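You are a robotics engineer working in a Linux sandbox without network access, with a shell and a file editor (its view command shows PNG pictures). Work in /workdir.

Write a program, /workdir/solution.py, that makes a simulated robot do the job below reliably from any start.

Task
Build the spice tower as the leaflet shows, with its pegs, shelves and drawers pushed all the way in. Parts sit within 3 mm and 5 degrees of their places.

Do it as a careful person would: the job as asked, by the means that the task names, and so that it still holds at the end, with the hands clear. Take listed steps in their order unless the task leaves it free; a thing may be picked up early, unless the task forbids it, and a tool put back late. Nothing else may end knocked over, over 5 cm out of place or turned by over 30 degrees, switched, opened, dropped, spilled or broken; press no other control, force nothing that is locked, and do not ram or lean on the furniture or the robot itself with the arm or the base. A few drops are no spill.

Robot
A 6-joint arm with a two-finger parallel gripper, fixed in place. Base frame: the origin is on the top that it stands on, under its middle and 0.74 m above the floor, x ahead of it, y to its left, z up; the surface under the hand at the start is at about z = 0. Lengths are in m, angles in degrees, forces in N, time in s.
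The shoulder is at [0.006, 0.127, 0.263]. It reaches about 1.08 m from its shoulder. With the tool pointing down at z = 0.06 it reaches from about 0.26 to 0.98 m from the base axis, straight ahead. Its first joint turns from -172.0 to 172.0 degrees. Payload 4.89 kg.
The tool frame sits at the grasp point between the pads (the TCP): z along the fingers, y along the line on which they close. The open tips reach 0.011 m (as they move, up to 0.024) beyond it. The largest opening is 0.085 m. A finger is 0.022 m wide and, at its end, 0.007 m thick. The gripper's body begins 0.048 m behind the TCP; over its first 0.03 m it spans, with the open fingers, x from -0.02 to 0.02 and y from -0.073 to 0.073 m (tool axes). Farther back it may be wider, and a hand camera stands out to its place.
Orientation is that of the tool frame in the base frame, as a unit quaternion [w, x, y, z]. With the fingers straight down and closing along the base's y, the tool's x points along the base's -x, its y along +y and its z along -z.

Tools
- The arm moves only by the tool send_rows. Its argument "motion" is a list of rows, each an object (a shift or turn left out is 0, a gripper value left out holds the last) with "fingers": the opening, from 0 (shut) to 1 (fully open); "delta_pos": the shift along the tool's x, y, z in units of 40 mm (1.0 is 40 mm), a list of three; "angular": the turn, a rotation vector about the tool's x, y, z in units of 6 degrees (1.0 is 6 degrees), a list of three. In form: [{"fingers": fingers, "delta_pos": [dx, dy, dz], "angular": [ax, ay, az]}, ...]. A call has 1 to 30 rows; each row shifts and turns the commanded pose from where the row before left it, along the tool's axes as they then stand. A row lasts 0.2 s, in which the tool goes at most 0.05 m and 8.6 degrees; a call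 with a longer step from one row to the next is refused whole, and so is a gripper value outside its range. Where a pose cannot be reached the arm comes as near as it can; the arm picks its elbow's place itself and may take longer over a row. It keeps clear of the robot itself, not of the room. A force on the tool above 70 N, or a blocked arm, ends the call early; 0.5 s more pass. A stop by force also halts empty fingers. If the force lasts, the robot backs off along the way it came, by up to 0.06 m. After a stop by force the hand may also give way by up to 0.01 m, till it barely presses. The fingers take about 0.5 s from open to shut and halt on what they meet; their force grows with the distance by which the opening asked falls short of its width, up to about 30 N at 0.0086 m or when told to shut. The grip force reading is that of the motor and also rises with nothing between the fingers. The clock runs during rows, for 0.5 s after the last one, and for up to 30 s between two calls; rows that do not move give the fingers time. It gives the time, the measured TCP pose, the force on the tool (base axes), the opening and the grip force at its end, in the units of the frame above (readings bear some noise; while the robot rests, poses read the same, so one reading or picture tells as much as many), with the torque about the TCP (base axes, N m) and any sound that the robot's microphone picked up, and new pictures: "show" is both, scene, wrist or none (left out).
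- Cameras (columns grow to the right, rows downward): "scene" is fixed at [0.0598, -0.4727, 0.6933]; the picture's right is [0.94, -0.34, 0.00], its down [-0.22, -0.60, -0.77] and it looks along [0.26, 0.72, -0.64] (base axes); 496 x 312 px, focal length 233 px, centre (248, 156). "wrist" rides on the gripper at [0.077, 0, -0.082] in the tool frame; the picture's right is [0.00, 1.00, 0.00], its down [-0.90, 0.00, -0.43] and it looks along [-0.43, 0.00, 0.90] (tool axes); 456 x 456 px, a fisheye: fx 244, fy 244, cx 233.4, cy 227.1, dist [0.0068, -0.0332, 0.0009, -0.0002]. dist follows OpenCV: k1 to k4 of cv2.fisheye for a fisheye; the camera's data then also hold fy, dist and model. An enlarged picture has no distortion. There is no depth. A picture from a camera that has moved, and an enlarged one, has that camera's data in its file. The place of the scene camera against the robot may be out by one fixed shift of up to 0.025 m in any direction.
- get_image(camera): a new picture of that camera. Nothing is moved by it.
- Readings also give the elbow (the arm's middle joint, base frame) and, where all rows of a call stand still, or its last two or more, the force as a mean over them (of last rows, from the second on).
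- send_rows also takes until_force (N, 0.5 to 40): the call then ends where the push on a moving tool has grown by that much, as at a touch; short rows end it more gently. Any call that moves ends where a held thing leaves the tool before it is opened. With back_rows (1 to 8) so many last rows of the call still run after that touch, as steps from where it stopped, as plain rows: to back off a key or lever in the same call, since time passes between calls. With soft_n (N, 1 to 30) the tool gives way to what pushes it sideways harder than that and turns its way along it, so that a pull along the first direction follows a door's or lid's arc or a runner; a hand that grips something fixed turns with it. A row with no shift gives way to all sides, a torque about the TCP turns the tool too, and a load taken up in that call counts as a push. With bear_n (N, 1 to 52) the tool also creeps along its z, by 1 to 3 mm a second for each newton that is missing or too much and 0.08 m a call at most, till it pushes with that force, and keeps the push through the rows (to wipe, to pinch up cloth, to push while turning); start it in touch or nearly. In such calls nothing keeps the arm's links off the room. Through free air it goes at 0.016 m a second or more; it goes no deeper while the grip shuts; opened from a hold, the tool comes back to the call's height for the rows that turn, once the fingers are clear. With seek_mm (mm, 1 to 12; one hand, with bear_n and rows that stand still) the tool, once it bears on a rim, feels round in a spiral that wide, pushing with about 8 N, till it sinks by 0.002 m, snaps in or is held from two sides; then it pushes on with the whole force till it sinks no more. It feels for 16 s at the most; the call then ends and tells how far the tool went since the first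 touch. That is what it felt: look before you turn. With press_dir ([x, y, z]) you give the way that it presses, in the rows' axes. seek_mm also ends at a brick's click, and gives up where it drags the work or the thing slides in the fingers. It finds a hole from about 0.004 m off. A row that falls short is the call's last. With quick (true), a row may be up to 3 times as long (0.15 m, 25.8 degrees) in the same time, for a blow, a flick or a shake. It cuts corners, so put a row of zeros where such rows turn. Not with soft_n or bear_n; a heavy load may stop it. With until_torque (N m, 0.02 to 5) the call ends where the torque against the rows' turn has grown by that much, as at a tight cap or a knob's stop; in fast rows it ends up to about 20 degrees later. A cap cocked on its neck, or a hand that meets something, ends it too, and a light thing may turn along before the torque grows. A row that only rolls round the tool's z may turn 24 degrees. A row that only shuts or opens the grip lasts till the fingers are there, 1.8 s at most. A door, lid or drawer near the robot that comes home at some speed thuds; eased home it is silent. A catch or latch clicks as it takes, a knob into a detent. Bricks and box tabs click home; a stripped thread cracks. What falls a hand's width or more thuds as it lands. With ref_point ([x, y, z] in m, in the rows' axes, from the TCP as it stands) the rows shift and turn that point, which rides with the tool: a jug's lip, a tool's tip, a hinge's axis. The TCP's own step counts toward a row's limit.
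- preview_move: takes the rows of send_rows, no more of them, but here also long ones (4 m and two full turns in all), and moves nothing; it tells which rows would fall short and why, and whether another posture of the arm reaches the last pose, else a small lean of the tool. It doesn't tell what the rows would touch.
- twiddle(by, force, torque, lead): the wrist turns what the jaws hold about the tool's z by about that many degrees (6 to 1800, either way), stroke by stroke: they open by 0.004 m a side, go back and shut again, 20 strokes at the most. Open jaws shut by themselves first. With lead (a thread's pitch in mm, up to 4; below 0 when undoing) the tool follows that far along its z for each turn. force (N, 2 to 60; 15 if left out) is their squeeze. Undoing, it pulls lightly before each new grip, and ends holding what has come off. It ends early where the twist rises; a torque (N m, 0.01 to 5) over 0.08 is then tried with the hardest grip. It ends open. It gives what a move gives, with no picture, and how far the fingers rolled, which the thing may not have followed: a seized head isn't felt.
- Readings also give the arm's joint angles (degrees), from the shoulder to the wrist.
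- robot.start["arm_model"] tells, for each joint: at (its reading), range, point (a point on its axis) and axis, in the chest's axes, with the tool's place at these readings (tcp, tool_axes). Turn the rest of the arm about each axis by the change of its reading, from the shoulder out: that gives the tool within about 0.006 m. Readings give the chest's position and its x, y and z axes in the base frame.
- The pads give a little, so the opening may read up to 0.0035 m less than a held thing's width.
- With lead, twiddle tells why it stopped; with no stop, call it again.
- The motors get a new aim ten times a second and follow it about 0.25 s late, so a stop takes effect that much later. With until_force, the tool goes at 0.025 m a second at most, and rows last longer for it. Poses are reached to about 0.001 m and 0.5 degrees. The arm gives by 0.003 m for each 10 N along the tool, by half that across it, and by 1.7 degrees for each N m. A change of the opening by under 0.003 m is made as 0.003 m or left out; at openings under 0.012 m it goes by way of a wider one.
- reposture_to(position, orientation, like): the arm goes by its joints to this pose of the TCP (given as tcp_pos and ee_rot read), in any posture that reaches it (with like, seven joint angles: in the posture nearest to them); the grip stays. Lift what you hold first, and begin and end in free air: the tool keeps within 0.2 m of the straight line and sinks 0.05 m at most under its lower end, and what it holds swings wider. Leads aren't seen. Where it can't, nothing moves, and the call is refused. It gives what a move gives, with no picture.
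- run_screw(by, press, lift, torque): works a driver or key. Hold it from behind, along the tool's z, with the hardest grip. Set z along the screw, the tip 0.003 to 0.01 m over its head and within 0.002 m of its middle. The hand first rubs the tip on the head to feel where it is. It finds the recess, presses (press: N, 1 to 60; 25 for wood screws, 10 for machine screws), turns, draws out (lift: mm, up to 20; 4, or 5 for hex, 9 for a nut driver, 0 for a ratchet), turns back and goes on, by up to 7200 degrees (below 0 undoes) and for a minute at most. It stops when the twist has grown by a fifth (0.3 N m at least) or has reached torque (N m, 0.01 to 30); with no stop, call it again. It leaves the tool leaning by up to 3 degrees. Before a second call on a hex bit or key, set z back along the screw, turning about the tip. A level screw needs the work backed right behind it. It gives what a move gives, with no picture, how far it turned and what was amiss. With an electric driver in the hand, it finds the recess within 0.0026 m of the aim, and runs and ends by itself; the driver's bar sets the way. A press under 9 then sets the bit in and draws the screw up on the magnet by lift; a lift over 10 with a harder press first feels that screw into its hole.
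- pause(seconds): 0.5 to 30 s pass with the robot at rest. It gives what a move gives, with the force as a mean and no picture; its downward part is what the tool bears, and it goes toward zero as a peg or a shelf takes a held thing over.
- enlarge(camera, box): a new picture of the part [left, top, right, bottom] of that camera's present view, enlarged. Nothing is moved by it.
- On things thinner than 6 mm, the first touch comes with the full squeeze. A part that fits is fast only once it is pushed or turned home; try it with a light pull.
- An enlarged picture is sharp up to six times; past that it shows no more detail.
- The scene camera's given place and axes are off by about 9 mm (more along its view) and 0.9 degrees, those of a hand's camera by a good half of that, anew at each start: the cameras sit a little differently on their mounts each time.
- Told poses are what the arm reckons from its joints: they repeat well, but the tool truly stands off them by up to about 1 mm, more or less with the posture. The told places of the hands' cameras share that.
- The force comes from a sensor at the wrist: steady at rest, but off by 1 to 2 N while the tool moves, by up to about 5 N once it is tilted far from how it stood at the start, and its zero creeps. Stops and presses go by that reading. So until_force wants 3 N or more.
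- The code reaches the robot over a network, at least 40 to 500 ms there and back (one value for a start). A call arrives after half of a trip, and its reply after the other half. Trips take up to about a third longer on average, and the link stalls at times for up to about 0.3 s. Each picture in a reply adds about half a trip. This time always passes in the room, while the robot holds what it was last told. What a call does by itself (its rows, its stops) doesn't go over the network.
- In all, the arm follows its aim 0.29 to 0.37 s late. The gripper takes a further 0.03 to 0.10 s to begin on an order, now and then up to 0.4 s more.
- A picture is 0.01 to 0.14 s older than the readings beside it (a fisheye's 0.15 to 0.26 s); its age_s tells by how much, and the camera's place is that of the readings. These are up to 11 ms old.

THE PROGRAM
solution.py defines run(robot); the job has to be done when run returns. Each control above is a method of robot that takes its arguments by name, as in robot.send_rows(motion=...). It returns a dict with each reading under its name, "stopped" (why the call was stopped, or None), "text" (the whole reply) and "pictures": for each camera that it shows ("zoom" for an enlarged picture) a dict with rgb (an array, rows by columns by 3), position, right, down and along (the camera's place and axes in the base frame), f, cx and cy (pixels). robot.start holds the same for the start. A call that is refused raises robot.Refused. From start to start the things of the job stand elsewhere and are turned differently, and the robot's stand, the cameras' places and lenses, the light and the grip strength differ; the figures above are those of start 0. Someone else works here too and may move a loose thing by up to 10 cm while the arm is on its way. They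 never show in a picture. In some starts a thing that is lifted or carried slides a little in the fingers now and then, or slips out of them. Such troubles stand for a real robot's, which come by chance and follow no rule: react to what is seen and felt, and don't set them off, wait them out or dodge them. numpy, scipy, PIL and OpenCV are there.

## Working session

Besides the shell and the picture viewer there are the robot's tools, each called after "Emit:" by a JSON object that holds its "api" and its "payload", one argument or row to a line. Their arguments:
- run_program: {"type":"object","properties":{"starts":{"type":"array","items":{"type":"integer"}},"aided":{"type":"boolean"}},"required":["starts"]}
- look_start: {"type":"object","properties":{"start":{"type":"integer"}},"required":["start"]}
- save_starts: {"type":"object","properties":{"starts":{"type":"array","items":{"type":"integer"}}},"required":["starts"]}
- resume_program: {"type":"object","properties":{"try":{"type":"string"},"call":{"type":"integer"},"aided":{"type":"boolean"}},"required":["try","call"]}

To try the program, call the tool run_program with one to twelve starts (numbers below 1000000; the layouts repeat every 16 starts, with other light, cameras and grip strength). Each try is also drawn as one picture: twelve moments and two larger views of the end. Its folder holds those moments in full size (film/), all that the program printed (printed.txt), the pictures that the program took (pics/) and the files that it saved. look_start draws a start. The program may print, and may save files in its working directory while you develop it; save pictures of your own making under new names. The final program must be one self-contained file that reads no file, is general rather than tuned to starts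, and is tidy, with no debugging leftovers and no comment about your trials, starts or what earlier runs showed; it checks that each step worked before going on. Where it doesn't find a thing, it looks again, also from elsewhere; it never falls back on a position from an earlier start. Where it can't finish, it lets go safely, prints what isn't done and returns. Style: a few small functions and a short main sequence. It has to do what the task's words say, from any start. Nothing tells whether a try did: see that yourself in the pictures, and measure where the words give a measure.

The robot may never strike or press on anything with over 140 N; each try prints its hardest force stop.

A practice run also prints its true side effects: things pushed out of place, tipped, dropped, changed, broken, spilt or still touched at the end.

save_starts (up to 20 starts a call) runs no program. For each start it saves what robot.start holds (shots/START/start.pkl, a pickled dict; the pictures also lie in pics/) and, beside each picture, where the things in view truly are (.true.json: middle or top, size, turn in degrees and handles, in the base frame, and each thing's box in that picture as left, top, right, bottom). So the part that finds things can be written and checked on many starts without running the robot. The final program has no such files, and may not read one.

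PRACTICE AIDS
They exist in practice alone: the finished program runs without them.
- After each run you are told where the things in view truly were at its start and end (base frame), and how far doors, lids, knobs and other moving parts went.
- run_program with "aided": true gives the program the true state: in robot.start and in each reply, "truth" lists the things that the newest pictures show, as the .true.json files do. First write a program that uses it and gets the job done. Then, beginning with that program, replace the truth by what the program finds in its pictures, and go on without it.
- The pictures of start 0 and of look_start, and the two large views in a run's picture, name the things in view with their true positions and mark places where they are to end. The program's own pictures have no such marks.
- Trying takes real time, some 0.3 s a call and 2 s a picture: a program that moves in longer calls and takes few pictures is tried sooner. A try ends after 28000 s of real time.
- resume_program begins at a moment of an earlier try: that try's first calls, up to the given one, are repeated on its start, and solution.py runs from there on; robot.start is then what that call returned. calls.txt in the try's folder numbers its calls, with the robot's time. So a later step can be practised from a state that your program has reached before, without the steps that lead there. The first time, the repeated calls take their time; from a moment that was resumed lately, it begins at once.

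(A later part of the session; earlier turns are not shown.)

```bash
cd /workdir && cat src/f_eyes.py src/g_plan.py
```

```text
# ---------------------------------------------------------------- looking

ALL_ROUND = range(0, 360, 20)
SURE, STILL_THERE = 0.32, 0.2    # the rating of a thing that is found, and the support for one where it was thought to be


class Eyes:
    """Takes the wrist camera to things, finds them and measures them."""

    def __init__(self, arm):
        data = arm.reply['pictures']['wrist']
        told = shift(*np.multiply(data['position'], 1000))
        told[:3, :3] = Rotation.from_matrix(np.c_[data['right'], data['down'], data['along']]).as_matrix()
        self.arm, self.camera = arm, Camera(inv(arm.pose) @ told, SWIVEL_SIGMAS)
        self.first = Picture(data, self.camera, arm.pose, arm.width)

    def picture(self, points=None):
        """The whole view, or the part of it that has these points, enlarged."""
        arm, size = self.arm, len(self.first.tones)
        if points is None:
            data = arm.robot.get_image(camera='wrist')['pictures']['wrist']
        else:
            pixels = self.first.pixels(apply(self.first.tool @ inv(arm.pose), points)).clip(0, size)
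            half = np.clip(np.ptp(pixels, axis=0).max() / 2 + 10, size / 12, 160)
            middle = ((pixels.min(0) + pixels.max(0)) / 2).clip(half, size - half)
            data = arm.robot.enlarge(camera='wrist', box=[int(v) for v in np.r_[middle - half, middle + half]])['pictures']['zoom']
        return Picture(data, self.camera, arm.pose, arm.width)

    def in_the_way(self, *but):
        held = [(self.arm.load.kind.shape, self.arm.pose @ self.arm.hold)] if self.arm.load not in (None, *but) else []
        return scenery(self.arm.known(*but)) + held

    def go_to_see(self, target, distance, slants, yaws, earlier):
        """Takes the camera to the nearest free place with a new view of the target. False if there is none."""
        arm, now = self.arm, joints_for(self.arm.aim)
        options = []
        for (rank, slant), yaw in itertools.product(enumerate(slants), yaws):
            lens = shift(*target) @ turn(z=yaw) @ turn(y=-slant) @ DOWN @ shift(z=-distance) @ turn(y=-12)
            joints = joints_for(lens @ inv(LENS))
            fresh = all(unit(lens[:3, 3] - target) @ unit(picture.eye - target) < 0.86 for picture in earlier)
            if joints is not None and fresh:
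                options.append((abs(joints - (joints if now is None else now)).max() + 70 * rank, lens))
        for _, lens in sorted(options, key=lambda option: option[0]):
            hidden = any(shape.hides(apply(inv(pose), [target]), apply(inv(pose), lens[:3, 3]), 3)[0]
                         for shape, pose in scenery(arm.known()) if not encloses(shape, pose, target))
            if not hidden and arm.clearance(lens @ inv(LENS), laden=True) > 15:
                arm.travel(lens @ inv(LENS))
                return True
        return False

    def views(self, target, radius, distance, count=2, slants=(25, 12, 40, 55), yaws=ALL_ROUND):
        """Pictures of all within the radius of the target, from different sides."""
        pictures = []
        while len(pictures) < count and any(self.go_to_see(target, distance + more, slants, yaws, pictures) for more in (0, 80, 160)):
            across = np.array([self.arm.pose[:3, 1], np.cross(self.arm.pose[:3, 1], unit(target - apply(self.arm.pose, LENS[:3, 3])))])
            pictures.append(self.picture(target + radius * np.vstack([across, -across])))
        return pictures

    def wide_views(self, spot):
        return self.views(spot * [1, 1, 0], 215, 380, slants=(12, 25, 40))

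    def leads(self, thing, spot, pictures):
        """The three likeliest places for the thing in wide views of the spot."""
        places = []
        for _, pose in recognise(thing.kind, pictures, spot, 200, self.arm.known()) if pictures else []:
            middle = apply(pose, thing.kind.shape.middle)
            if all(norm(middle - place) > 25 for place in places):
                places.append(middle)
        return places[:3]

    def spot(self, thing, place):
        """Looks for a lost thing from close by. True if it lies about this place."""
        radius = thing.kind.shape.radius
        yaws = heading(thing.pose) + 90 + np.arange(-60, 61, 20) if thing.kind is LEAFLET else ALL_ROUND
        pictures = self.views(place, radius + 45, radius + 170, yaws=yaws)
        matches = recognise(thing.kind, pictures, place, 45, self.arm.known()) if pictures else []
        if matches and matches[0][0] > SURE:
            thing.pose, thing.lost = matches[0][1], False
        return not thing.lost

    def find(self, thing):
        """Measures the thing where it was last; if it is gone, searches around there and then all over the work."""
        last = thing.middle.clip(max=(np.inf, np.inf, thing.kind.shape.radius / 2))
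        thing.lost = True
        if self.spot(thing, last):
            return
        for spot in [last] + [other.middle for other in self.arm.things if other.kind in (BASE, *BOARDS.values())]:
            if any(self.spot(thing, place) for place in self.leads(thing, spot, self.wide_views(spot))):
                return
        raise Setback(f'the {thing.name} is nowhere to be seen')

    def find_front(self, base):
        """Turns the base's frame so that the label is at its front."""
        faces, reds = [base.pose, base.pose @ turn(z=180)], []
        for face in faces:
            yaws = heading(face) + 90 + np.array([0, -25, 25])
            pictures = self.views(apply(face, [0, -57, 13]), 70, 230, 1, (55, 42, 30), yaws)
            middle, ends = ([hues(picture.colours(apply(face, box(xs, (-58,), (8, 13, 18)))))[:, 2].mean() for picture in pictures]
                            for xs in (tuple(range(-22, 23, 4)), (-50, -42, -34, 34, 42, 50)))
            reds.append(middle[0] - ends[0] if pictures else -0.06)
        if abs(reds[0] - reds[1]) < 0.03:
            raise Setback('the label of the base cannot be made out')
        base.pose = levelled(faces[np.argmin(reds)])

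    def confirm(self, thing):
        """Checks from where the hand stands that the thing has not been moved, and measures it anew."""
        shape = thing.kind.shape
        picture = self.picture(apply(thing.pose, shape.corners))
        doubt = doubt_at_rest(shape, thing.pose, 1.5, 1.5, 0.7, 0.7, 0.7, 1.5)
        match = fit(shape, thing.pose, doubt, [picture], self.in_the_way(thing))
        if match.support < STILL_THERE:
            thing.lost = True
            raise Setback(f'the {thing.name} is not where it was')
        thing.pose = match.pose

    def measure_hold(self):
        """Measures how the load sits in the fingers; it may have slid or swivelled. False if it cannot be made out."""
        arm, shape = self.arm, self.arm.load.kind.shape
        picture = self.picture(apply(arm.pose @ arm.hold, shape.corners))
        pads = inv(arm.hold) @ shift(z=fingertips(arm.width) - 8)
        doubts = [doubt_about(pads, *sigmas) for sigmas in ((1, 0.5, 1, 0.5, 1.5, 1), (2, 0.5, 2, 2, 3, 2), (4, 0.5, 4, 1, 8, 3))]
        match = fit_plainest(shape, arm.pose @ arm.hold, doubts, [picture])
        if match.support > STILL_THERE:
            arm.hold = inv(arm.pose) @ match.pose
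        return match.support > STILL_THERE

    def measure_tower(self, tower, picture=None):
        """Measures where the tower stands, as seen from where the hand is now."""
        count, guess = min(len(tower.parts), 3), levelled(tower.base.pose)
        picture = picture or self.picture(apply(guess, carcass(count).corners))
        others = self.in_the_way(tower.base, *list(tower.parts)[:count])
        doubts = [np.diag(np.square([spread, spread, 0.3, 0.1, 0.1, spread / 2]))
                  + doubt_about(inv(guess) @ picture.tool, *ARM_SIGMAS) for spread in (1, 8)]
        match = fit_plainest(carcass(count), guess, doubts, [picture], others)
        if match.support < STILL_THERE and match.seen > 0.05:
            tower.base.lost = True
            raise Setback('the tower is not where it was')
        tower.stand_at(match.pose)

    def inspect(self, tower, thing):
        """Measures how a part sits in the tower."""
        kind, way = thing.kind, unit(np.array(thing.kind.entry, float))
        if way[1]:
            yaws = heading(tower.base.pose) + 90 + np.arange(-40, 41, 20)
            pictures = self.views(apply(thing.pose, kind.shape.middle * (0, 0, 1) - 50 * way), 110, 270, 2, (55, 45, 65, 35), yaws)
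        else:
            pictures = self.views(thing.middle, 110, 270)
        if not pictures:
            raise Setback(f'there is no view of the {thing.name}')
        stands = []
        for picture in pictures:
            self.measure_tower(tower, picture)
            stands.append(tower.base.pose)
        for picture, stand in zip(pictures, stands):
            picture.tool = tower.base.pose @ inv(stand) @ picture.tool
        doubts = [np.diag(np.square([*0.7 + spread * abs(way), 1, 1, 1])) for spread in (2, 8)]
        match = fit_plainest(kind.shape, thing.pose, doubts, pictures, self.in_the_way(thing))
        if match.support < STILL_THERE:
            del tower.parts[thing]
            thing.lost = True
            raise Setback(f'the {thing.name} is not in its place')
        thing.pose = match.pose
        tower.add(thing)
# ---------------------------------------------------------------- choosing grips and places

def room(arm, thing, stations):
    """The least clearance over tool poses and openings; it gives up at the first that has none."""
    gap = np.inf
    for pose, width in stations:
        gap = min(gap, arm.clearance(pose, width, ignore=thing))
        if gap <= 0:
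            break
    return gap


def room_to_take(arm, thing, pose, grip):
    """The clearance for taking the thing up, or laying it down, at this pose."""
    tool = pose @ grip.pose
    return room(arm, thing, [(tool, grip.width), (shift(z=25) @ tool, grip.width)]
                + [(tool @ shift(z=-back), grip.opening) for back in (0, 30, 60)])


def short_of(kind, seat, left):
    """The pose of a part that has so far left to go to its seat."""
    return seat @ shift(*-left * unit(np.array(kind.entry, float)))


def room_to_fit(arm, thing, seat, grip):
    """The clearance for putting the thing into its seat, and how much is then left to push."""
    kind, length = thing.kind, norm(thing.kind.entry)
    for left in np.linspace(0.4, 1, 4) * kind.pushed if kind.pushed else [0]:
        tool = short_of(kind, seat, left) @ grip.pose
        gap = room(arm, thing, [(tool @ shift(z=-back), grip.opening) for back in (0, 30, 60)]
                   + [(short_of(kind, seat, far) @ grip.pose, grip.width) for far in (left, length, length + 40)])
        if gap > 0:
            break
    return gap, left


def choose_push(arm, thing, seat):
    """A way to push the part into its seat for which the hand has room, if there is one."""
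    for push in thing.kind.pushes:
        if room(arm, thing, [(short_of(thing.kind, seat, far) @ push.pose, push.width) for far in (4, 70)]) > 0:
            return push


def free_space(arm, thing, pose):
    """How far the thing, at this pose, is from all others."""
    points = apply(pose, thing.kind.shape.points)
    return min(other.kind.shape.distance(apply(inv(other.pose), points)).min() for other in arm.known(thing))


def fitting_grips(arm, thing, seat):
    return [grip for grip in thing.kind.grips if grip.final and room_to_fit(arm, thing, seat, grip)[0] > 0]


def taking_grips(arm, thing, pose, candidates):
    return (grip for grip in candidates if room_to_take(arm, thing, pose, grip) > 0)


def choose_part(arm, loose, seat):
    """Which of these like parts to take for the seat, the grips that fit there, and one that takes it as it lies."""
    fitting = fitting_grips(arm, loose[0], seat)
    for thing in loose:
        for grip in taking_grips(arm, thing, thing.pose, fitting):
            return thing, fitting, grip
    return loose[0], fitting, None


def spare_places(arm, thing):
    """Poses on the boards' open halves where the thing could be laid down."""
    boards = [board for board in arm.things if board.name in BOARDS]
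    for board, x, yaw in itertools.product(boards, (55, 0, -55), range(0, 360, 30)):
        spot = board.pose @ shift(x, -55, 8) @ turn(z=yaw)
        if free_space(arm, thing, shift(z=12) @ spot @ thing.kind.rests[0]) > 10:
            yield spot


def regrip_plan(arm, loose, fitting):
    """A part, a grip and a pose to lay it down in, from which it can be taken for fitting."""
    for thing in loose:
        takers = list(taking_grips(arm, thing, thing.pose, thing.kind.grips))
        for final, spot in itertools.product(fitting, spare_places(arm, thing)) if takers else []:
            if room_to_take(arm, thing, spot @ thing.kind.rests[0], final) > 0:
                for rest in thing.kind.rests:
                    for grip in taking_grips(arm, thing, spot @ rest, takers):
                        return thing, grip, spot @ rest
    raise Setback(f'there is no way to take the {loose[0].name}')


def rehearse(arm, site):
    """How many parts have to be laid anew to build the tower at this site; infinite if the arm cannot do it."""
    stage = copy(arm)
    stage.things = [replace(thing, pose=site if thing.kind is BASE else thing.pose) for thing in arm.things]
    left, regrips = list(stage.things), 0
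    for name, kind, place in PLAN:
        thing, fitting, grip = choose_part(stage, [thing for thing in left if thing.name == name], site @ place)
        if not fitting or (kind is SIDE and not grip) or (kind.pushed and not choose_push(stage, thing, site @ place)):
            return np.inf
        left.remove(thing)
        thing.pose, regrips = site @ place, regrips + (grip is None)
    return regrips


def workable(arm, site, slack):
    """Whether the tower can be built at this site, even if it stands a little off."""
    return all(rehearse(arm, site @ step(np.multiply(slack, (x, y, 0, 0, 0, z)))) < np.inf
               for x, y, z in ((0, 0, 0), (2, 2, 1), (-2, 2, -1), (2, -2, -1), (-2, -2, 1)))


def choose_site(arm, base):
    """A grip for the base and a site between the boards at which the tower can be built."""
    first, second = (thing.pose[:3, 3] for thing in arm.things if thing.name in BOARDS)
    gap = shift(*(first + second)[:2] / 2) @ turn(z=np.degrees(np.arctan2(*(second - first)[1::-1])))
    for yaw, x, y in sorted(itertools.product(range(-180, 180, 20), (0, -30, 30), (-20, 20, -60, 60)),
                            key=lambda site: abs(site[0]) + abs(site[1]) + abs(site[2]) / 2):
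        site = gap @ shift(x, y) @ turn(z=yaw - 90)
        if free_space(arm, base, site) > 15 and workable(arm, site, 5):
            for grip in taking_grips(arm, base, site, taking_grips(arm, base, base.pose, BASE.grips)):
                return grip, site
    raise Setback('there is no site at which the arm can build the tower')


def hinders(arm, leaflet, pose):
    """Whether the leaflet, at this pose, is in the way of the arm's shoulder while the hand is over the boards."""
    stage = copy(arm)
    stage.things = [replace(thing, pose=pose) if thing is leaflet else thing for thing in arm.things]
    spots = [apply(thing.pose, spot) for thing in arm.things if thing.name in BOARDS for spot in box(70, 100, (400,))]
    tools = [shift(*spot) @ turn(z=np.degrees(np.arctan2(spot[1], spot[0]))) @ DOWN for spot in spots]
    return any(stage.clearance(tool) < 0 for tool in tools if arm.clearance(tool, ignore=leaflet) > 0)
```

```bash
cd /workdir && cat src/h_handling.py src/i_job.py
```

```text
# ---------------------------------------------------------------- handling

def let_go(arm, opening):
    if arm.load:
        arm.release()
    arm.fingers(opening)
    arm.slide(arm.aim @ shift(z=-60), 70)


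def take(arm, eyes, thing, grip):
    """Closes the fingers on the thing and lifts it clear."""
    arm.fingers(grip.opening)
    arm.travel(thing.pose @ grip.pose @ shift(z=-60))
    eyes.confirm(thing)
    arm.slide(thing.pose @ grip.pose @ shift(z=-40))
    try:
        if ease(arm, [thing.pose @ grip.pose], speed=25) > 2:
            raise Setback(f'the fingers met something on their way to the {thing.name}')
        eyes.confirm(thing)
        arm.fingers(0)
        if abs(arm.width - grip.width) > 3.5:
            raise Setback(f'the fingers missed the {thing.name}')
    except Setback:
        let_go(arm, grip.opening)
        thing.lost = True
        raise
    arm.load, arm.grip, arm.hold = thing, grip, inv(grip.pose)
    if not arm.slide(shift(z=25) @ arm.aim, 50) or not eyes.measure_hold():
        raise Setback(f'the {thing.name} did not come up as it should')


def lay_down(arm, eyes, pose):
    """Sets the held thing down at the pose, feeling for the surface."""
    arm.travel(shift(z=25) @ pose @ inv(arm.hold))
    eyes.measure_hold()
    arm.slide(shift(z=8) @ pose @ inv(arm.hold), 50)
    ease(arm, [shift(z=height) @ pose @ inv(arm.hold) for height in (2, 0.5, -1)], 2.5)
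    let_go(arm, arm.grip.opening)


def ease(arm, poses, limit=6, speed=15):
    """Goes through the poses, feeling at each, till a force over the limit resists. Gives the way that is left."""
    calm, way = arm.force, unit(poses[-1][:3, 3] - arm.aim[:3, 3])
    for pose in poses:
        if not arm.slide(pose, speed, rest=4, until_force=6) or (calm - arm.force) @ way > limit:
            break
    return (poses[-1] - arm.pose)[:3, 3] @ way


def insert(arm, eyes, tower, place):
    """Lines the held part up with its seat by sight, and eases it in as far as the fingers have room."""
    thing, length = arm.load, norm(arm.load.kind.entry)

    def tool(far):
        return short_of(thing.kind, tower.base.pose @ place, far) @ inv(arm.hold)

    arm.travel(tool(length + 40))
    for _ in range(3):
        for far in (length + 7, length + 3):
            if not eyes.measure_hold():
                raise Setback(f'the {thing.name} does not sit right in the fingers')
            eyes.measure_tower(tower)
            gap, left = room_to_fit(arm, thing, tower.base.pose @ place, replace(arm.grip, pose=inv(arm.hold)))
            if gap < -1:
                raise Setback(f'the hand has no room to put the {thing.name} in')
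            arm.slide(tool(far), 50, rest=4)
        stations = [length - 1, length - 4, *np.linspace(length - 8, left, int(length - left) // 12 + 2)]
        if ease(arm, [tool(far) for far in stations], 4 if thing.kind.entry[2] else 1.2) < 2.5:
            let_go(arm, arm.grip.opening)
            return tower.add(thing)
        arm.slide(tool(length + 40), 30)
    raise Setback(f'the {thing.name} does not go in')


def shortfall(tower, thing, place):
    """How far the part still has to go into its place."""
    return -between(place, tower.parts[thing])[:3] @ unit(np.array(thing.kind.entry, float))


def push_home(arm, eyes, tower, thing, place):
    """Pushes a peg, a shelf or a drawer in with the fingertips."""
    push, short = choose_push(arm, thing, tower.base.pose @ place), max(shortfall(tower, thing, place), 0)
    if not push:
        raise Setback(f'the hand has no room to push the {thing.name}')

    def tool(far):
        return short_of(thing.kind, tower.base.pose @ place, far) @ push.pose

    arm.fingers(push.opening)
    arm.travel(tool(70))
    eyes.measure_tower(tower)
    arm.slide(tool(short + 16), 50, rest=4)
    left = ease(arm, [tool(far) for far in np.linspace(short, -2, int(short) // 8 + 2)], 1.5)
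    thing.pose = short_of(thing.kind, tower.base.pose @ place, max(left - 2, 0))
    tower.add(thing)
    arm.slide(tool(left + 4), 8, rest=0)
    arm.slide(tool(70), 70)


# ---------------------------------------------------------------- the job

class Job:
    """The steps of the job. Each may be begun again after a setback."""

    def __init__(self, robot):
        self.arm = Arm(robot)
        self.eyes = Eyes(self.arm)
        self.tower = self.leaflet = self.leaflet_home = None
        self.fitted = {}    # the part that was put in at each step of the plan

    def persist(self, action, *arguments, tries=6):
        for attempt in range(tries):
            try:
                if self.arm.load:
                    lay_down(self.arm, self.eyes, self.arm.load.pose)
                return action(*arguments)
            except Setback as setback:
                print(f'Setback: {setback}.')
                if attempt == tries - 1:
                    raise

    def discover(self, name, kind, pictures, centre, reach):
        matches = recognise(kind, pictures, centre, reach, self.arm.things)
        if not matches or matches[0][0] < 0.12:
            raise Setback(f'the {name} is not to be seen')
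        self.arm.things.append(Thing(name, kind, matches[0][1]))
        return self.arm.things[-1]

    def survey(self):
        """Finds the base, the leaflet and the boards from high up, and with them how the camera sits."""
        arm, eyes = self.arm, self.eyes
        del arm.things[1:]
        arm.slide(shift(z=470 - arm.aim[2, 3]) @ arm.aim, 200)
        sweep, over = [], []
        for azimuth in np.array([15, -15, -45]) + RANDOM.uniform(-5, 5):
            arm.travel(turn(z=azimuth) @ shift(620, 0, 470) @ DOWN)
            sweep.append(eyes.picture())
        calibrate_on_pads(eyes.camera, sweep)
        base = self.discover('base', BASE, sweep, (450, -100), 750)
        azimuth = max(np.degrees(np.arctan2(base.middle[1], base.middle[0])), -52)
        for roll in np.array([-105, 0, 105]) + RANDOM.uniform(-10, 10):
            arm.travel(turn(z=azimuth) @ shift(min(norm(base.middle[:2]), 680), 0, 470) @ turn(z=roll) @ DOWN)
            over.append(eyes.picture())
        self.leaflet = self.discover('leaflet', LEAFLET, over, base.middle, 520)
        for name, kind in PACKED_BOARDS.items():
            board = self.discover(name, kind, over, base.middle, 520)
            board.pose = levelled(board.pose)
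        self.tower = Tower(base)
        self.calibrate()

    def calibrate(self):
        base = self.tower.base
        pictures = self.eyes.views(base.middle, 100, 250, 4, (35, 22, 48))
        base.pose, misfit = calibrate_on_base(self.eyes.camera, pictures, base.pose)
        if len(pictures) < 2 or misfit > 4:
            raise Setback('the pictures of the base do not agree')

    def move_leaflet(self, pose):
        arm, leaflet = self.arm, self.leaflet
        grip = next(taking_grips(arm, leaflet, pose, taking_grips(arm, leaflet, leaflet.pose, LEAFLET.grips)), None)
        if grip is None:
            raise Setback('there is no way to take the leaflet')
        take(arm, self.eyes, leaflet, grip)
        lay_down(arm, self.eyes, pose)

    def clear_leaflet(self):
        """Stands the leaflet a little aside if the arm's shoulder would touch it."""
        if self.leaflet.lost:
            self.eyes.find(self.leaflet)
        pose = levelled(self.leaflet.pose)
        if hinders(self.arm, self.leaflet, pose):
            self.leaflet_home = pose if self.leaflet_home is None else self.leaflet_home
            places = (pose @ shift(way * far) for far in range(80, 240, 20) for way in (1, -1))
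            self.move_leaflet(next((place for place in places if not hinders(self.arm, self.leaflet, place @ shift(y=20))), pose))
            self.calibrate()

    def return_leaflet(self):
        while self.leaflet_home is not None:
            self.eyes.find(self.leaflet)
            if norm(between(self.leaflet_home, self.leaflet.pose)) < 20:
                return
            self.move_leaflet(self.leaflet_home)

    def find_parts(self, board):
        """Finds the parts that came on a board."""
        arm, eyes = self.arm, self.eyes
        pictures = eyes.wide_views(board.middle)
        board.pose = levelled(fit(board.kind.shape, board.pose, np.diag([25, 25, 0.3, 0.01, 0.01, 2]), pictures).pose)
        arm.things = [thing for thing in arm.things if thing.name not in dict(ON_BOARD[board.name])]
        for name, spot in ON_BOARD[board.name]:
            part = Thing(name, next(kind for other, kind, _ in PLAN if other == name), board.pose, lost=True)
            places = [apply(board.pose, spot)] if spot else eyes.leads(part, board.middle, pictures)
            if not any(eyes.spot(part, place) for place in places):
                eyes.find(part)
            arm.things.append(part)
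        board.kind = BOARDS[board.name]

    def set_base(self):
        """Leaves the base where the tower can be built, moving it there if need be."""
        arm, eyes, base = self.arm, self.eyes, self.tower.base
        for _ in range(3):
            eyes.find(base)
            eyes.find_front(base)
            if workable(arm, base.pose, 3):
                return
            grip, site = choose_site(arm, base)
            take(arm, eyes, base, grip)
            lay_down(arm, eyes, site)
        raise Setback('the base does not stand where the tower can be built')

    def fetch(self, name, seat):
        """Takes a part of that name in a grip with which it can be fitted, laying it anew if need be."""
        arm, eyes = self.arm, self.eyes
        loose = [thing for thing in arm.things if thing.name == name and thing not in self.tower.parts]
        for _ in range(3):
            for thing in loose:
                if thing.lost:
                    eyes.find(thing)
            thing, fitting, grip = choose_part(arm, loose, seat)
            if grip:
                take(arm, eyes, thing, grip)
                return thing
            thing, grip, pose = regrip_plan(arm, loose, fitting)
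            take(arm, eyes, thing, grip)
            lay_down(arm, eyes, pose)
            thing.lost = True
        raise Setback(f'the {name} cannot be taken the right way')

    def fit_part(self, number):
        """Does one step of the plan, and sees that the part is home."""
        arm, eyes, tower = self.arm, self.eyes, self.tower
        name, kind, place = PLAN[number]
        if tower.base.lost and not tower.parts:
            self.set_base()
        tower.base.lost = False
        if self.fitted.get(number) not in tower.parts:
            self.fitted[number] = self.fetch(name, tower.base.pose @ place)
            insert(arm, eyes, tower, place)
            if kind.pushed:
                push_home(arm, eyes, tower, self.fitted[number], place)
        thing = self.fitted[number]
        for allowed in (1.2, 1.6, 2.2):
            eyes.inspect(tower, thing)
            if shortfall(tower, thing, place) < (2.5 if kind.entry[2] else allowed):
                return
            if kind.pushed:
                push_home(arm, eyes, tower, thing, place)
        raise Setback(f'the {name} is not all the way in')

    def withdraw(self):
        arm = self.arm
        if arm.load:
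            let_go(arm, arm.grip.opening)
        arm.travel(raised(arm.aim, 420))


def run(robot):
    job, done = Job(robot), 0
    try:
        job.persist(job.survey)
        job.persist(job.clear_leaflet)
        for board in [thing for thing in job.arm.things if thing.name in BOARDS]:
            job.persist(job.find_parts, board)
        job.persist(job.set_base)
        for done in range(len(PLAN)):
            job.persist(job.fit_part, done)
        for done in reversed(range(3, len(PLAN))):
            job.persist(job.fit_part, done)
        print('The tower is built.')
    except Setback:
        print('Not done:', ', '.join(name for name, _, _ in PLAN[done:]))
    for action in (job.return_leaflet, job.withdraw):
        with suppress(Setback):
            job.persist(action, tries=3)
```

```bash
cd /workdir && cat dev/x_log.py dev/sum.py dev/resume.py dev/show.py dev/ed.py dev/lib.py
```

```text
import pickle, sys, time, builtins
np.set_printoptions(precision=1,suppress=True,linewidth=200)
LOG=[]; TXT=[]; TAG=['']; SPY=[None]
NAMES={'spice tower base':'base','grooved side':'side','tower top':'top','locking peg':'peg','sliding shelf':'shelf','green spice drawer':'green drawer','yellow spice drawer':'yellow drawer','blue spice drawer':'blue drawer','spice tower leaflet':'leaflet','tower drawer board':'drawer board','tower panel board':'panel board'}
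def note(*a):
    s=SPY[0]; TXT.append(f"[{s.n} p{len(LOG)-1} t{s.last['time']:.0f}] "+' '.join(f'{x:.2f}' if isinstance(x,(float,np.floating)) else str(x) for x in a))
def print(*a): note('##',*a); builtins.print(f'[{SPY[0].n}]',*a)
class Spy:
    "records pictures (and truth, when aided)"
    def __init__(s,robot): s.r=robot; s.start=robot.start; s.Refused=robot.Refused; s.last=robot.start; s.truth=robot.start.get('truth'); s.arm=None; s.n=0
    def __getattr__(s,n):
        def call(**k):
            r=getattr(s.r,n)(**k); s.n+=1
            if 'tcp_pos' in r:
                s.last=r
                if r['stopped'] or r.get('sound'): note('   stop',(r['stopped'] or '')[:60],r.get('sound'))
                if 'until_force' in k and TAG[0]=='ease': EASE.append(r)
            if n in('get_image','enlarge'):
                s.truth=r.get('truth'); a=s.arm; pic=dict(list(r['pictures'].values())[0]); pic['rgb']=cv2.imencode('.png',pic['rgb'])[1]
                LOG.append(dict(tag=TAG[0],pic=pic,T=a.pose,aim=a.aim,w=a.width,truth=s.truth,load=a.load and a.load.name,hold=a.hold,things=[(t.name,t.pose,t.lost) for t in a.things],time=s.last['time'],lens=JOB[0].eyes.camera.lens))
            return r
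        return call
JOB=[None]; EASE=[]; FITS=[]; RATES=[]
def vs(name,kind,pose):
    c=[t for t in SPY[0].truth or [] if NAMES.get(t['name'])==name]
    if not c: return '(no truth)'
    m=apply(pose,kind.shape.middle); t=min(c,key=lambda t:norm(np.array(t['centre'])*1000-m))
    return f"err{m-np.array(t['centre'])*1000} tilt {np.degrees(np.arccos(np.clip(pose[2,2],-1,1))):.1f}/{t['tilt']}"
def wrap(owner,name,after,before=None):
    f=owner[name] if isinstance(owner,dict) else getattr(owner,name)
    def g(*a,**k):
        old=TAG[0]; TAG[0]=name; pre=before(*a) if before else None; n=len(FITS); r='EXC'
        try: r=f(*a,**k); return r
        finally:
            TAG[0]=old
            try: after(r,pre,FITS[n:],*a)
            except Exception as e: note('logfail',name,repr(e))
    if isinstance(owner,dict): owner[name]=g
    else: setattr(owner,name,g)
_fit=fit
def fit(*a): m=_fit(*a); FITS.append(round(100*float(m.support))+round(m.seen,2)); return m
_recognise=recognise
def recognise(*a): r=_recognise(*a); RATES.append([round(float(x),2) for x,_ in r[:1]]); return r
G=globals()
wrap(Eyes,'spot',lambda r,p,F,e,t,pl:note(' spot',t.name,r,RATES[-1],pl.round(),vs(t.name,t.kind,t.pose) if r else ''))
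wrap(Eyes,'find_front',lambda r,p,F,e,t:note(' front',heading(t.pose),[u['yaw'] for u in SPY[0].truth or [] if NAMES.get(u['name'])=='base']))
wrap(Eyes,'confirm',lambda r,p,F,e,t:note(' confirm',t.name,F,between(p,t.pose),vs(t.name,t.kind,t.pose)),lambda e,t:t.pose)
wrap(Eyes,'measure_hold',lambda r,p,F,e:note(' hold',F,between(shift(),e.arm.hold@e.arm.grip.pose),vs(e.arm.load.name,e.arm.load.kind,e.arm.pose@e.arm.hold)))
wrap(Eyes,'measure_tower',lambda r,p,F,e,t,*a:note(' tower',F,between(p,t.base.pose),vs('base',BASE,t.base.pose)),lambda e,t,*a:t.base.pose)
wrap(Eyes,'inspect',lambda r,p,F,e,t,u:note(' inspect',u.name,F[-2:],u in t.parts and between(PLAN[[k for k,v in JOB[0].fitted.items() if v is u][0]][2],t.parts[u]),vs(u.name,u.kind,u.pose)))
wrap(G,'ease',lambda r,p,F,arm,poses,*a:note(' ease',r,'off',between(arm.aim,arm.pose),'F',*[(np.array(x['contact_force'])-p[1])@arm.aim[:3,:3] for x in EASE[p[0]:]]),lambda arm,*a:(len(EASE),arm.force))
for n in ('take',): wrap(G,n,lambda *a:None,lambda arm,e,t,g:note('take',t.name,t.kind.grips.index(g)))
for n in ('lay_down','insert','push_home'): wrap(G,n,lambda r,p,F,arm,*a:note(' done w',arm.width),lambda *a,n=n:note(n))
wrap(Job,'discover',lambda r,p,F,j,n,k,*a:note(' discover',n,RATES[-1],r!='EXC' and vs(n,k,r.pose)))
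wrap(G,'calibrate_on_base',lambda r,p,F,c,P,b:note(' calib',len(P),r[1],between(shift(),c.lens@inv(LENS@turn(z=90))),vs('base',BASE,r[0])))
wrap(G,'calibrate_on_pads',lambda r,p,F,c,P:note(' pads',F,between(shift(),c.lens@inv(LENS@turn(z=90)))))
wrap(Job,'fit_part',lambda *a:None,lambda j,n:note('STEP',n,PLAN[n][0],'cpu',time.process_time()))
import io,base64
ALLKINDS=[BASE,SIDE,TOP,PEG,SHELF,LEAFLET,STAND,*DRAWERS.values(),*BOARDS.values(),*PACKED_BOARDS.values()]
def snapshot(j):
    T=j.arm.things; ix=lambda t:T.index(t) if t in T else None
    return dict(things=[(t.name,ALLKINDS.index(t.kind),t.pose,t.lost) for t in T],base=ix(j.tower.base),parts=[(ix(t),p) for t,p in j.tower.parts.items()],
        fitted={n:ix(t) for n,t in j.fitted.items()},leaflet=ix(j.leaflet),home=j.leaflet_home,lens=j.eyes.camera.lens,aim=j.arm.aim)
def restore(j,d):
    T=j.arm.things=[Thing(n,ALLKINDS[k],p,l) for n,k,p,l in d['things']]; j.tower=Tower(T[d['base']]); j.tower.parts={T[i]:p for i,p in d['parts']}
    j.fitted={n:T[i] for n,i in d['fitted'].items()}; j.leaflet=T[d['leaflet']]; j.leaflet_home=d['home']; j.eyes.camera.lens=d['lens']; j.eyes.camera.sigmas=ARM_SIGMAS; j.arm.aim=d['aim']
SNAPS=[]; COUNT=[0]; STATE=[None]
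_persist=Job.persist
def persist(j,action,*a,**k):
    COUNT[0]+=1
    if STATE[0] and COUNT[0]<STATE[0][1]: return
    if j.tower and not j.arm.load: SNAPS.append((SPY[0].n,COUNT[0],action.__name__+str([getattr(x,'name',x) for x in a]),snapshot(j)))
    return _persist(j,action,*a,**k)
Job.persist=persist
_init=Job.__init__
def init(s,robot):
    if STATE[0]:
        robot.n=STATE[0][0]+1; robot.last=robot.start=robot.r.send_rows(motion=[{}],show='wrist'); robot.truth=robot.start.get('truth')
    _init(s,robot); JOB[0]=s; robot.arm=s.arm
    if STATE[0]: restore(s,STATE[0][3])
Job.__init__=init
_run=run
def run(robot):
    SPY[0]=Spy(robot)
    try: _run(SPY[0])
    except Exception as e:
        import traceback; note(traceback.format_exc()); builtins.print(traceback.format_exc(limit=-2))
    note('END cpu',time.process_time()); pickle.dump(LOG,open('log.pkl','wb')); pickle.dump(SNAPS,open('snaps.pkl','wb')); open('log.txt','w').write('\n'.join(TXT)+'\n')
"sum.py NNN [start...] : anomalies of the runs"
exec(open('/workdir/dev/lib.py').read())
import re
np.set_printoptions(precision=1,suppress=True,linewidth=200)
MID={'side':[0,0,91.5],'top':[0,0,19],'peg':[0,0,9],'shelf':[0,0,0]}
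def verdict(R):
    last={}
    for e in R.L[-14:]:
        for t in e['truth'] or []:
            n=NAMES.get(t['name']); c=np.array(t['centre'])*1000
            last[n]=[u for u in last.get(n,[]) if norm(np.array(u['centre'])*1000-c)>25]+[t]
    if 'base' not in last: return 'no truth'
    b=last['base'][-1]; Bp=shift(*np.array(b['centre'][:2])*1000)@turn(z=b['yaw']); out=[]
    for n,k,pl in PLAN:
        want=apply(pl,MID.get(n,[0,-1,23]))
        d=min((apply(inv(Bp),np.array(t['centre'])*1000)-want for t in last.get(n,[])),key=norm,default=np.full(3,99.))
        out.append(f'{n[:2]}{norm(d):.1f}' if norm(d)<2.3 else f'{n.upper()}{d.round(1)}')
    return ' '.join(out)
v='-v' in sys.argv; args=[a for a in sys.argv[1:] if a!='-v']
for d in sorted(glob.glob(f'/workdir/runs/{args[0]}_start*'),key=lambda d:int(d.split('start')[1])):
    if args[1:] and d.split('start')[1] not in args[1:]: continue
    lines=open(d+'/log.txt').read().split('\n'); out=[]; ctx=''; low={}
    for l in lines:
        m=re.match(r'\[(\d+) p(-?\d+) t(\d+)\]\s+(\S+)(.*)',l)
        if not m:
            if l.strip(): out.append(l[:150])
            continue
        k,rest=m[4],m[5]; bad=False
        if k in('insert','push_home','lay_down','take'): ctx=k
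        e=re.search(r'err\[(.*?)\]',rest); err=norm(np.array(e[1].split(),float)) if e else 0
        f=re.search(r'\[([\d., ]+)\]',rest); sup=max(map(float,f[1].split(','))) if f and k in('confirm','hold','tower','inspect') else 99
        if k in('##','stop','logfail'): bad=True
        elif k=='spot': bad='True' not in rest or err>4.5
        elif k=='discover': low['d'+rest.split()[0][:2]]=re.search(r'\[(.*?)\]',rest)[1]; bad=err>12
        elif k=='calib': bad=float(rest.split()[1])>2.5 or err>3
        elif k in('confirm','hold','tower','inspect'):
            bad=err>(4.2 if v else 5) or sup<24; low[k[:4]]=min(low.get(k[:4],99),int(sup))
        elif k=='ease' and ctx=='insert':
            Fs=[norm(np.array(x.split(),float)) for x in re.findall(r'\[(.*?)\]',rest.split('F')[1])]
            bad=max(Fs,default=0)>2 or float(rest.split()[0].replace('EXC','9'))>2; rest=rest.split('off')[0]+str(np.array(Fs))
        if bad: out.append(f'  [{m[1]} p{m[2]}] {k}'+re.sub(r'\s+',' ',rest)[:125])
    print('==',d.split('/')[-1],lines[-2][:40],'regrips',sum(' lay_down' in l for l in lines),'pushes',sum(' push_home' in l for l in lines),' '.join(f'{k}{x}' for k,x in low.items())); print('  ',verdict(Run(d.split('/')[-1])))
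    n=60 if v else 9
    print('\n'.join(out[:n])+(f'\n  ... {len(out)-n} more' if len(out)>n else ''))
"resume.py run [call] : lists snapshots, or builds solution.py to resume from the last one at or before the call"
import pickle,sys,base64,os
S=pickle.load(open(f'/workdir/runs/{sys.argv[1]}/snaps.pkl','rb'))
if len(sys.argv)<3: print([(s[0],s[2]) for s in S]); sys.exit()
s=[s for s in S if s[0]<=int(sys.argv[2])][-1]
open('/workdir/dev/x_state.py','w').write(f"\nSTATE[0]=pickle.loads(base64.b64decode({base64.b64encode(pickle.dumps(s))!r}))\n")
os.system('/workdir/dev/build.sh dev/x_log.py dev/x_state.py '+' '.join(sys.argv[3:])); print('resume at call',s[0],s[2])
"show.py run i j k... : pictures with the believed things drawn in"
exec(open('/workdir/dev/lib.py').read())
R=Run(sys.argv[1]); ims=[]
for i in map(int,sys.argv[2:]):
    p=R.pic(i); e=R.L[i]; T=R.things(min(i+1,len(R.L)-1)); n=R.L[min(i+1,len(R.L)-1)]
    it=[(t.kind.shape,t.pose) for t in T if not t.lost and t.name not in ('stand',*BOARDS) and not (t.name==e['load'])]
    if e['load']: it.append((KINDS[e['load']].shape,e['T']@(n['hold'] if n['load'] else e['hold'])))
    im=overlay(p,it); cv2.putText(im,f"{i} {e['tag']}",(4,14),0,.5,(255,0,255),1); ims.append(im)
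tile(ims,min(4,len(ims)))
def sub(f,a,b,n=1):
    s=open(f).read(); assert a in s,(f,a); open(f,'w').write(s.replace(a,b) if n==0 else s.replace(a,b,n))
def cut(f,a,b,new):
    s=open(f).read(); i=s.index(a); j=s.index(b,i) if b else len(s); open(f,'w').write(s[:i]+new+s[j:])
A,B,C,D,E,F,G,H,I=sorted(__import__('glob').glob('/workdir/src/[a-i]_*.py'))
import glob,pickle,sys,time,json
def _load(g):
    for f in sorted(glob.glob('/workdir/src/[a-z]_*.py')):
        exec(compile(open(f).read(),f,'exec'),g)
_load(globals())
np.set_printoptions(precision=2,suppress=True,linewidth=170)
def tile(ims,cols,path='/workdir/view/a.png'):
    h=max(i.shape[0] for i in ims); w=max(i.shape[1] for i in ims)
    M=np.zeros((h*((len(ims)+cols-1)//cols),w*cols,3),np.uint8)
    for k,i in enumerate(ims): M[k//cols*h:k//cols*h+i.shape[0],k%cols*w:k%cols*w+i.shape[1]]=i
    cv2.imwrite(path,M[...,::-1])
exec(open('/workdir/dev/truth.py').read())
KINDS={'base':BASE,'side':SIDE,'top':TOP,'peg':PEG,'shelf':SHELF,'leaflet':LEAFLET,**BOARDS,**{c+' drawer':k for c,k in DRAWERS.items()}}
def survey_dir(l): return f'/workdir/runs/010_start{l}' if l<4 else f'/workdir/runs/011_start{l+16}'
def layout(l):
    T=[Thing(n,KINDS.get(n,DRAWER),p) for n,p in pickle.load(open(survey_dir(l)+'/things.pkl','rb'))]
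    T=[t for t in T if t.name!='leaflet']+[t for t in T if t.name=='leaflet'][:1]
    for t in T:
        if t.name=='peg' and t.pose[2,3]<-1: t.pose=shift(z=9)@t.pose@turn(x=90)@shift(z=-9)
    return T
def why(arm,pose,width,ignore=None):
    q=joints_for(pose)
    if q is None:
        R=JOINT_RANGES.copy(); JOINT_RANGES[:]=[-999,999]; q=joints_for(pose); JOINT_RANGES[:]=R
        return f'ik{None if q is None else [(i+1,round(v)) for i,v in enumerate(q) if not R[i,0]<=v<=R[i,1]]}'
    g=arm.clearance(pose,width,ignore)
    if g>0: return ''
    T=arm.things; out=[]; H=globals()['SAFE_HEIGHT']; globals()['SAFE_HEIGHT']=-1e4
    for t in [None]+T:
        if t is ignore and t: continue
        arm.things=[t] if t else []
        h=arm.clearance(pose,width)
        if h<=0: out.append(f"{t.name if t else 'table'}{h:.0f}")
        if h<=0 and not t: break
    arm.things=T; globals()['SAFE_HEIGHT']=H
    return ','.join(out) or f'zone{g:.0f}' 
def why_take(arm,t,pose,k):
    tool=pose@k.pose
    for i,(p,w) in enumerate([(tool,k.width),(shift(z=25)@tool,k.width)]+[(tool@shift(z=-b),k.opening) for b in (0,30,60)]):
        r=why(arm,p,w,t)
        if r: return f'{i}:{r}'
    return 'ok' 
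def survey_log(l): return pickle.load(open(survey_dir(l)+'/log.pkl','rb'))
class Fake:
    def __init__(s,l): s.start=pickle.load(open(f'/workdir/shots/{l}/start.pkl','rb'))
def pic_of(e,cam):
    p=Picture(e['pic'],cam,e['T'],e['w']); p.rgb=e['pic']['rgb']; return p
def overlay(p,items,others=(),sc=1.0,colour=(0,255,255)):
    im=cv2.resize(p.rgb,None,fx=sc,fy=sc,interpolation=cv2.INTER_CUBIC); im=(255*(im/255)**0.7).astype(np.uint8)
    for k,(shape,pose) in enumerate(items):
        for q in Outline(shape,pose,p,[*others,*items[:k],*items[k+1:]]).pixels*sc:
            if sc>1.2: cv2.circle(im,tuple(q.astype(int)),1,colour,-1)
            else: im[int(q[1]),int(q[0])]=colour
    return im
def perr(shape,a,b,sym=()):
    "middle error in world, rotation error deg (min over symmetries)"
    d=apply(a,shape.middle)-apply(b,shape.middle)
    r=min((between(b@S,a)[3:] for S in (np.eye(4),*sym)),key=norm)
    return np.r_[d,r]
def load(s,run='014'):
    L=pickle.load(open(f'/workdir/runs/{run}_start{s}/log.pkl','rb')); cam=Camera(np.eye(4),SWIVEL_SIGMAS); P={}
    for e in L: P.setdefault(e['tag'],[]).append(pic_of(e,cam))
    return L,P,cam
def middles(s,run='014'):
    "true middles by name from all the truths in the log"
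    d={}
    for e in pickle.load(open(f'/workdir/runs/{run}_start{s}/log.pkl','rb')):
        for t in e['truth'] or []:
            n=NAMES.get(t['name']); c=np.array(t['centre'])*1000
            if n and not any(norm(c-x[0])<15 for x in d.get(n,[])): d.setdefault(n,[]).append((c,t))
    return d
def show(res,kind,tr,n=3):
    out=[]; seen=[]
    for r,q in res:
        m=apply(q,kind.shape.middle)
        if any(norm(m-x)<25 for x in seen): continue
        seen.append(m); d=min(norm(m-x) for x in tr); out.append(f"{r*100:.0f}"+(f'*{d:.0f}' if d<25 else ''))
    return ' '.join(out[:n])

class Run:
    def __init__(s,d):
        s.L=pickle.load(open(f'/workdir/runs/{d}/log.pkl','rb'))
    def pic(s,i,cam=None):
        e=s.L[i]
        if e['pic']['rgb'].ndim<3: e['pic']['rgb']=cv2.imdecode(e['pic']['rgb'],1)
        return pic_of(e,cam or Camera(e['lens'] if 'lens' in e else e['error']@LENS@turn(z=90),ARM_SIGMAS))
    def things(s,i): return [Thing(n,{**KINDS,'stand':STAND}[n],p,l) for n,p,l in s.L[i]['things']]
    def truth(s,i,name): return [t for t in s.L[i]['truth'] or [] if NAMES.get(t['name'])==name]
```

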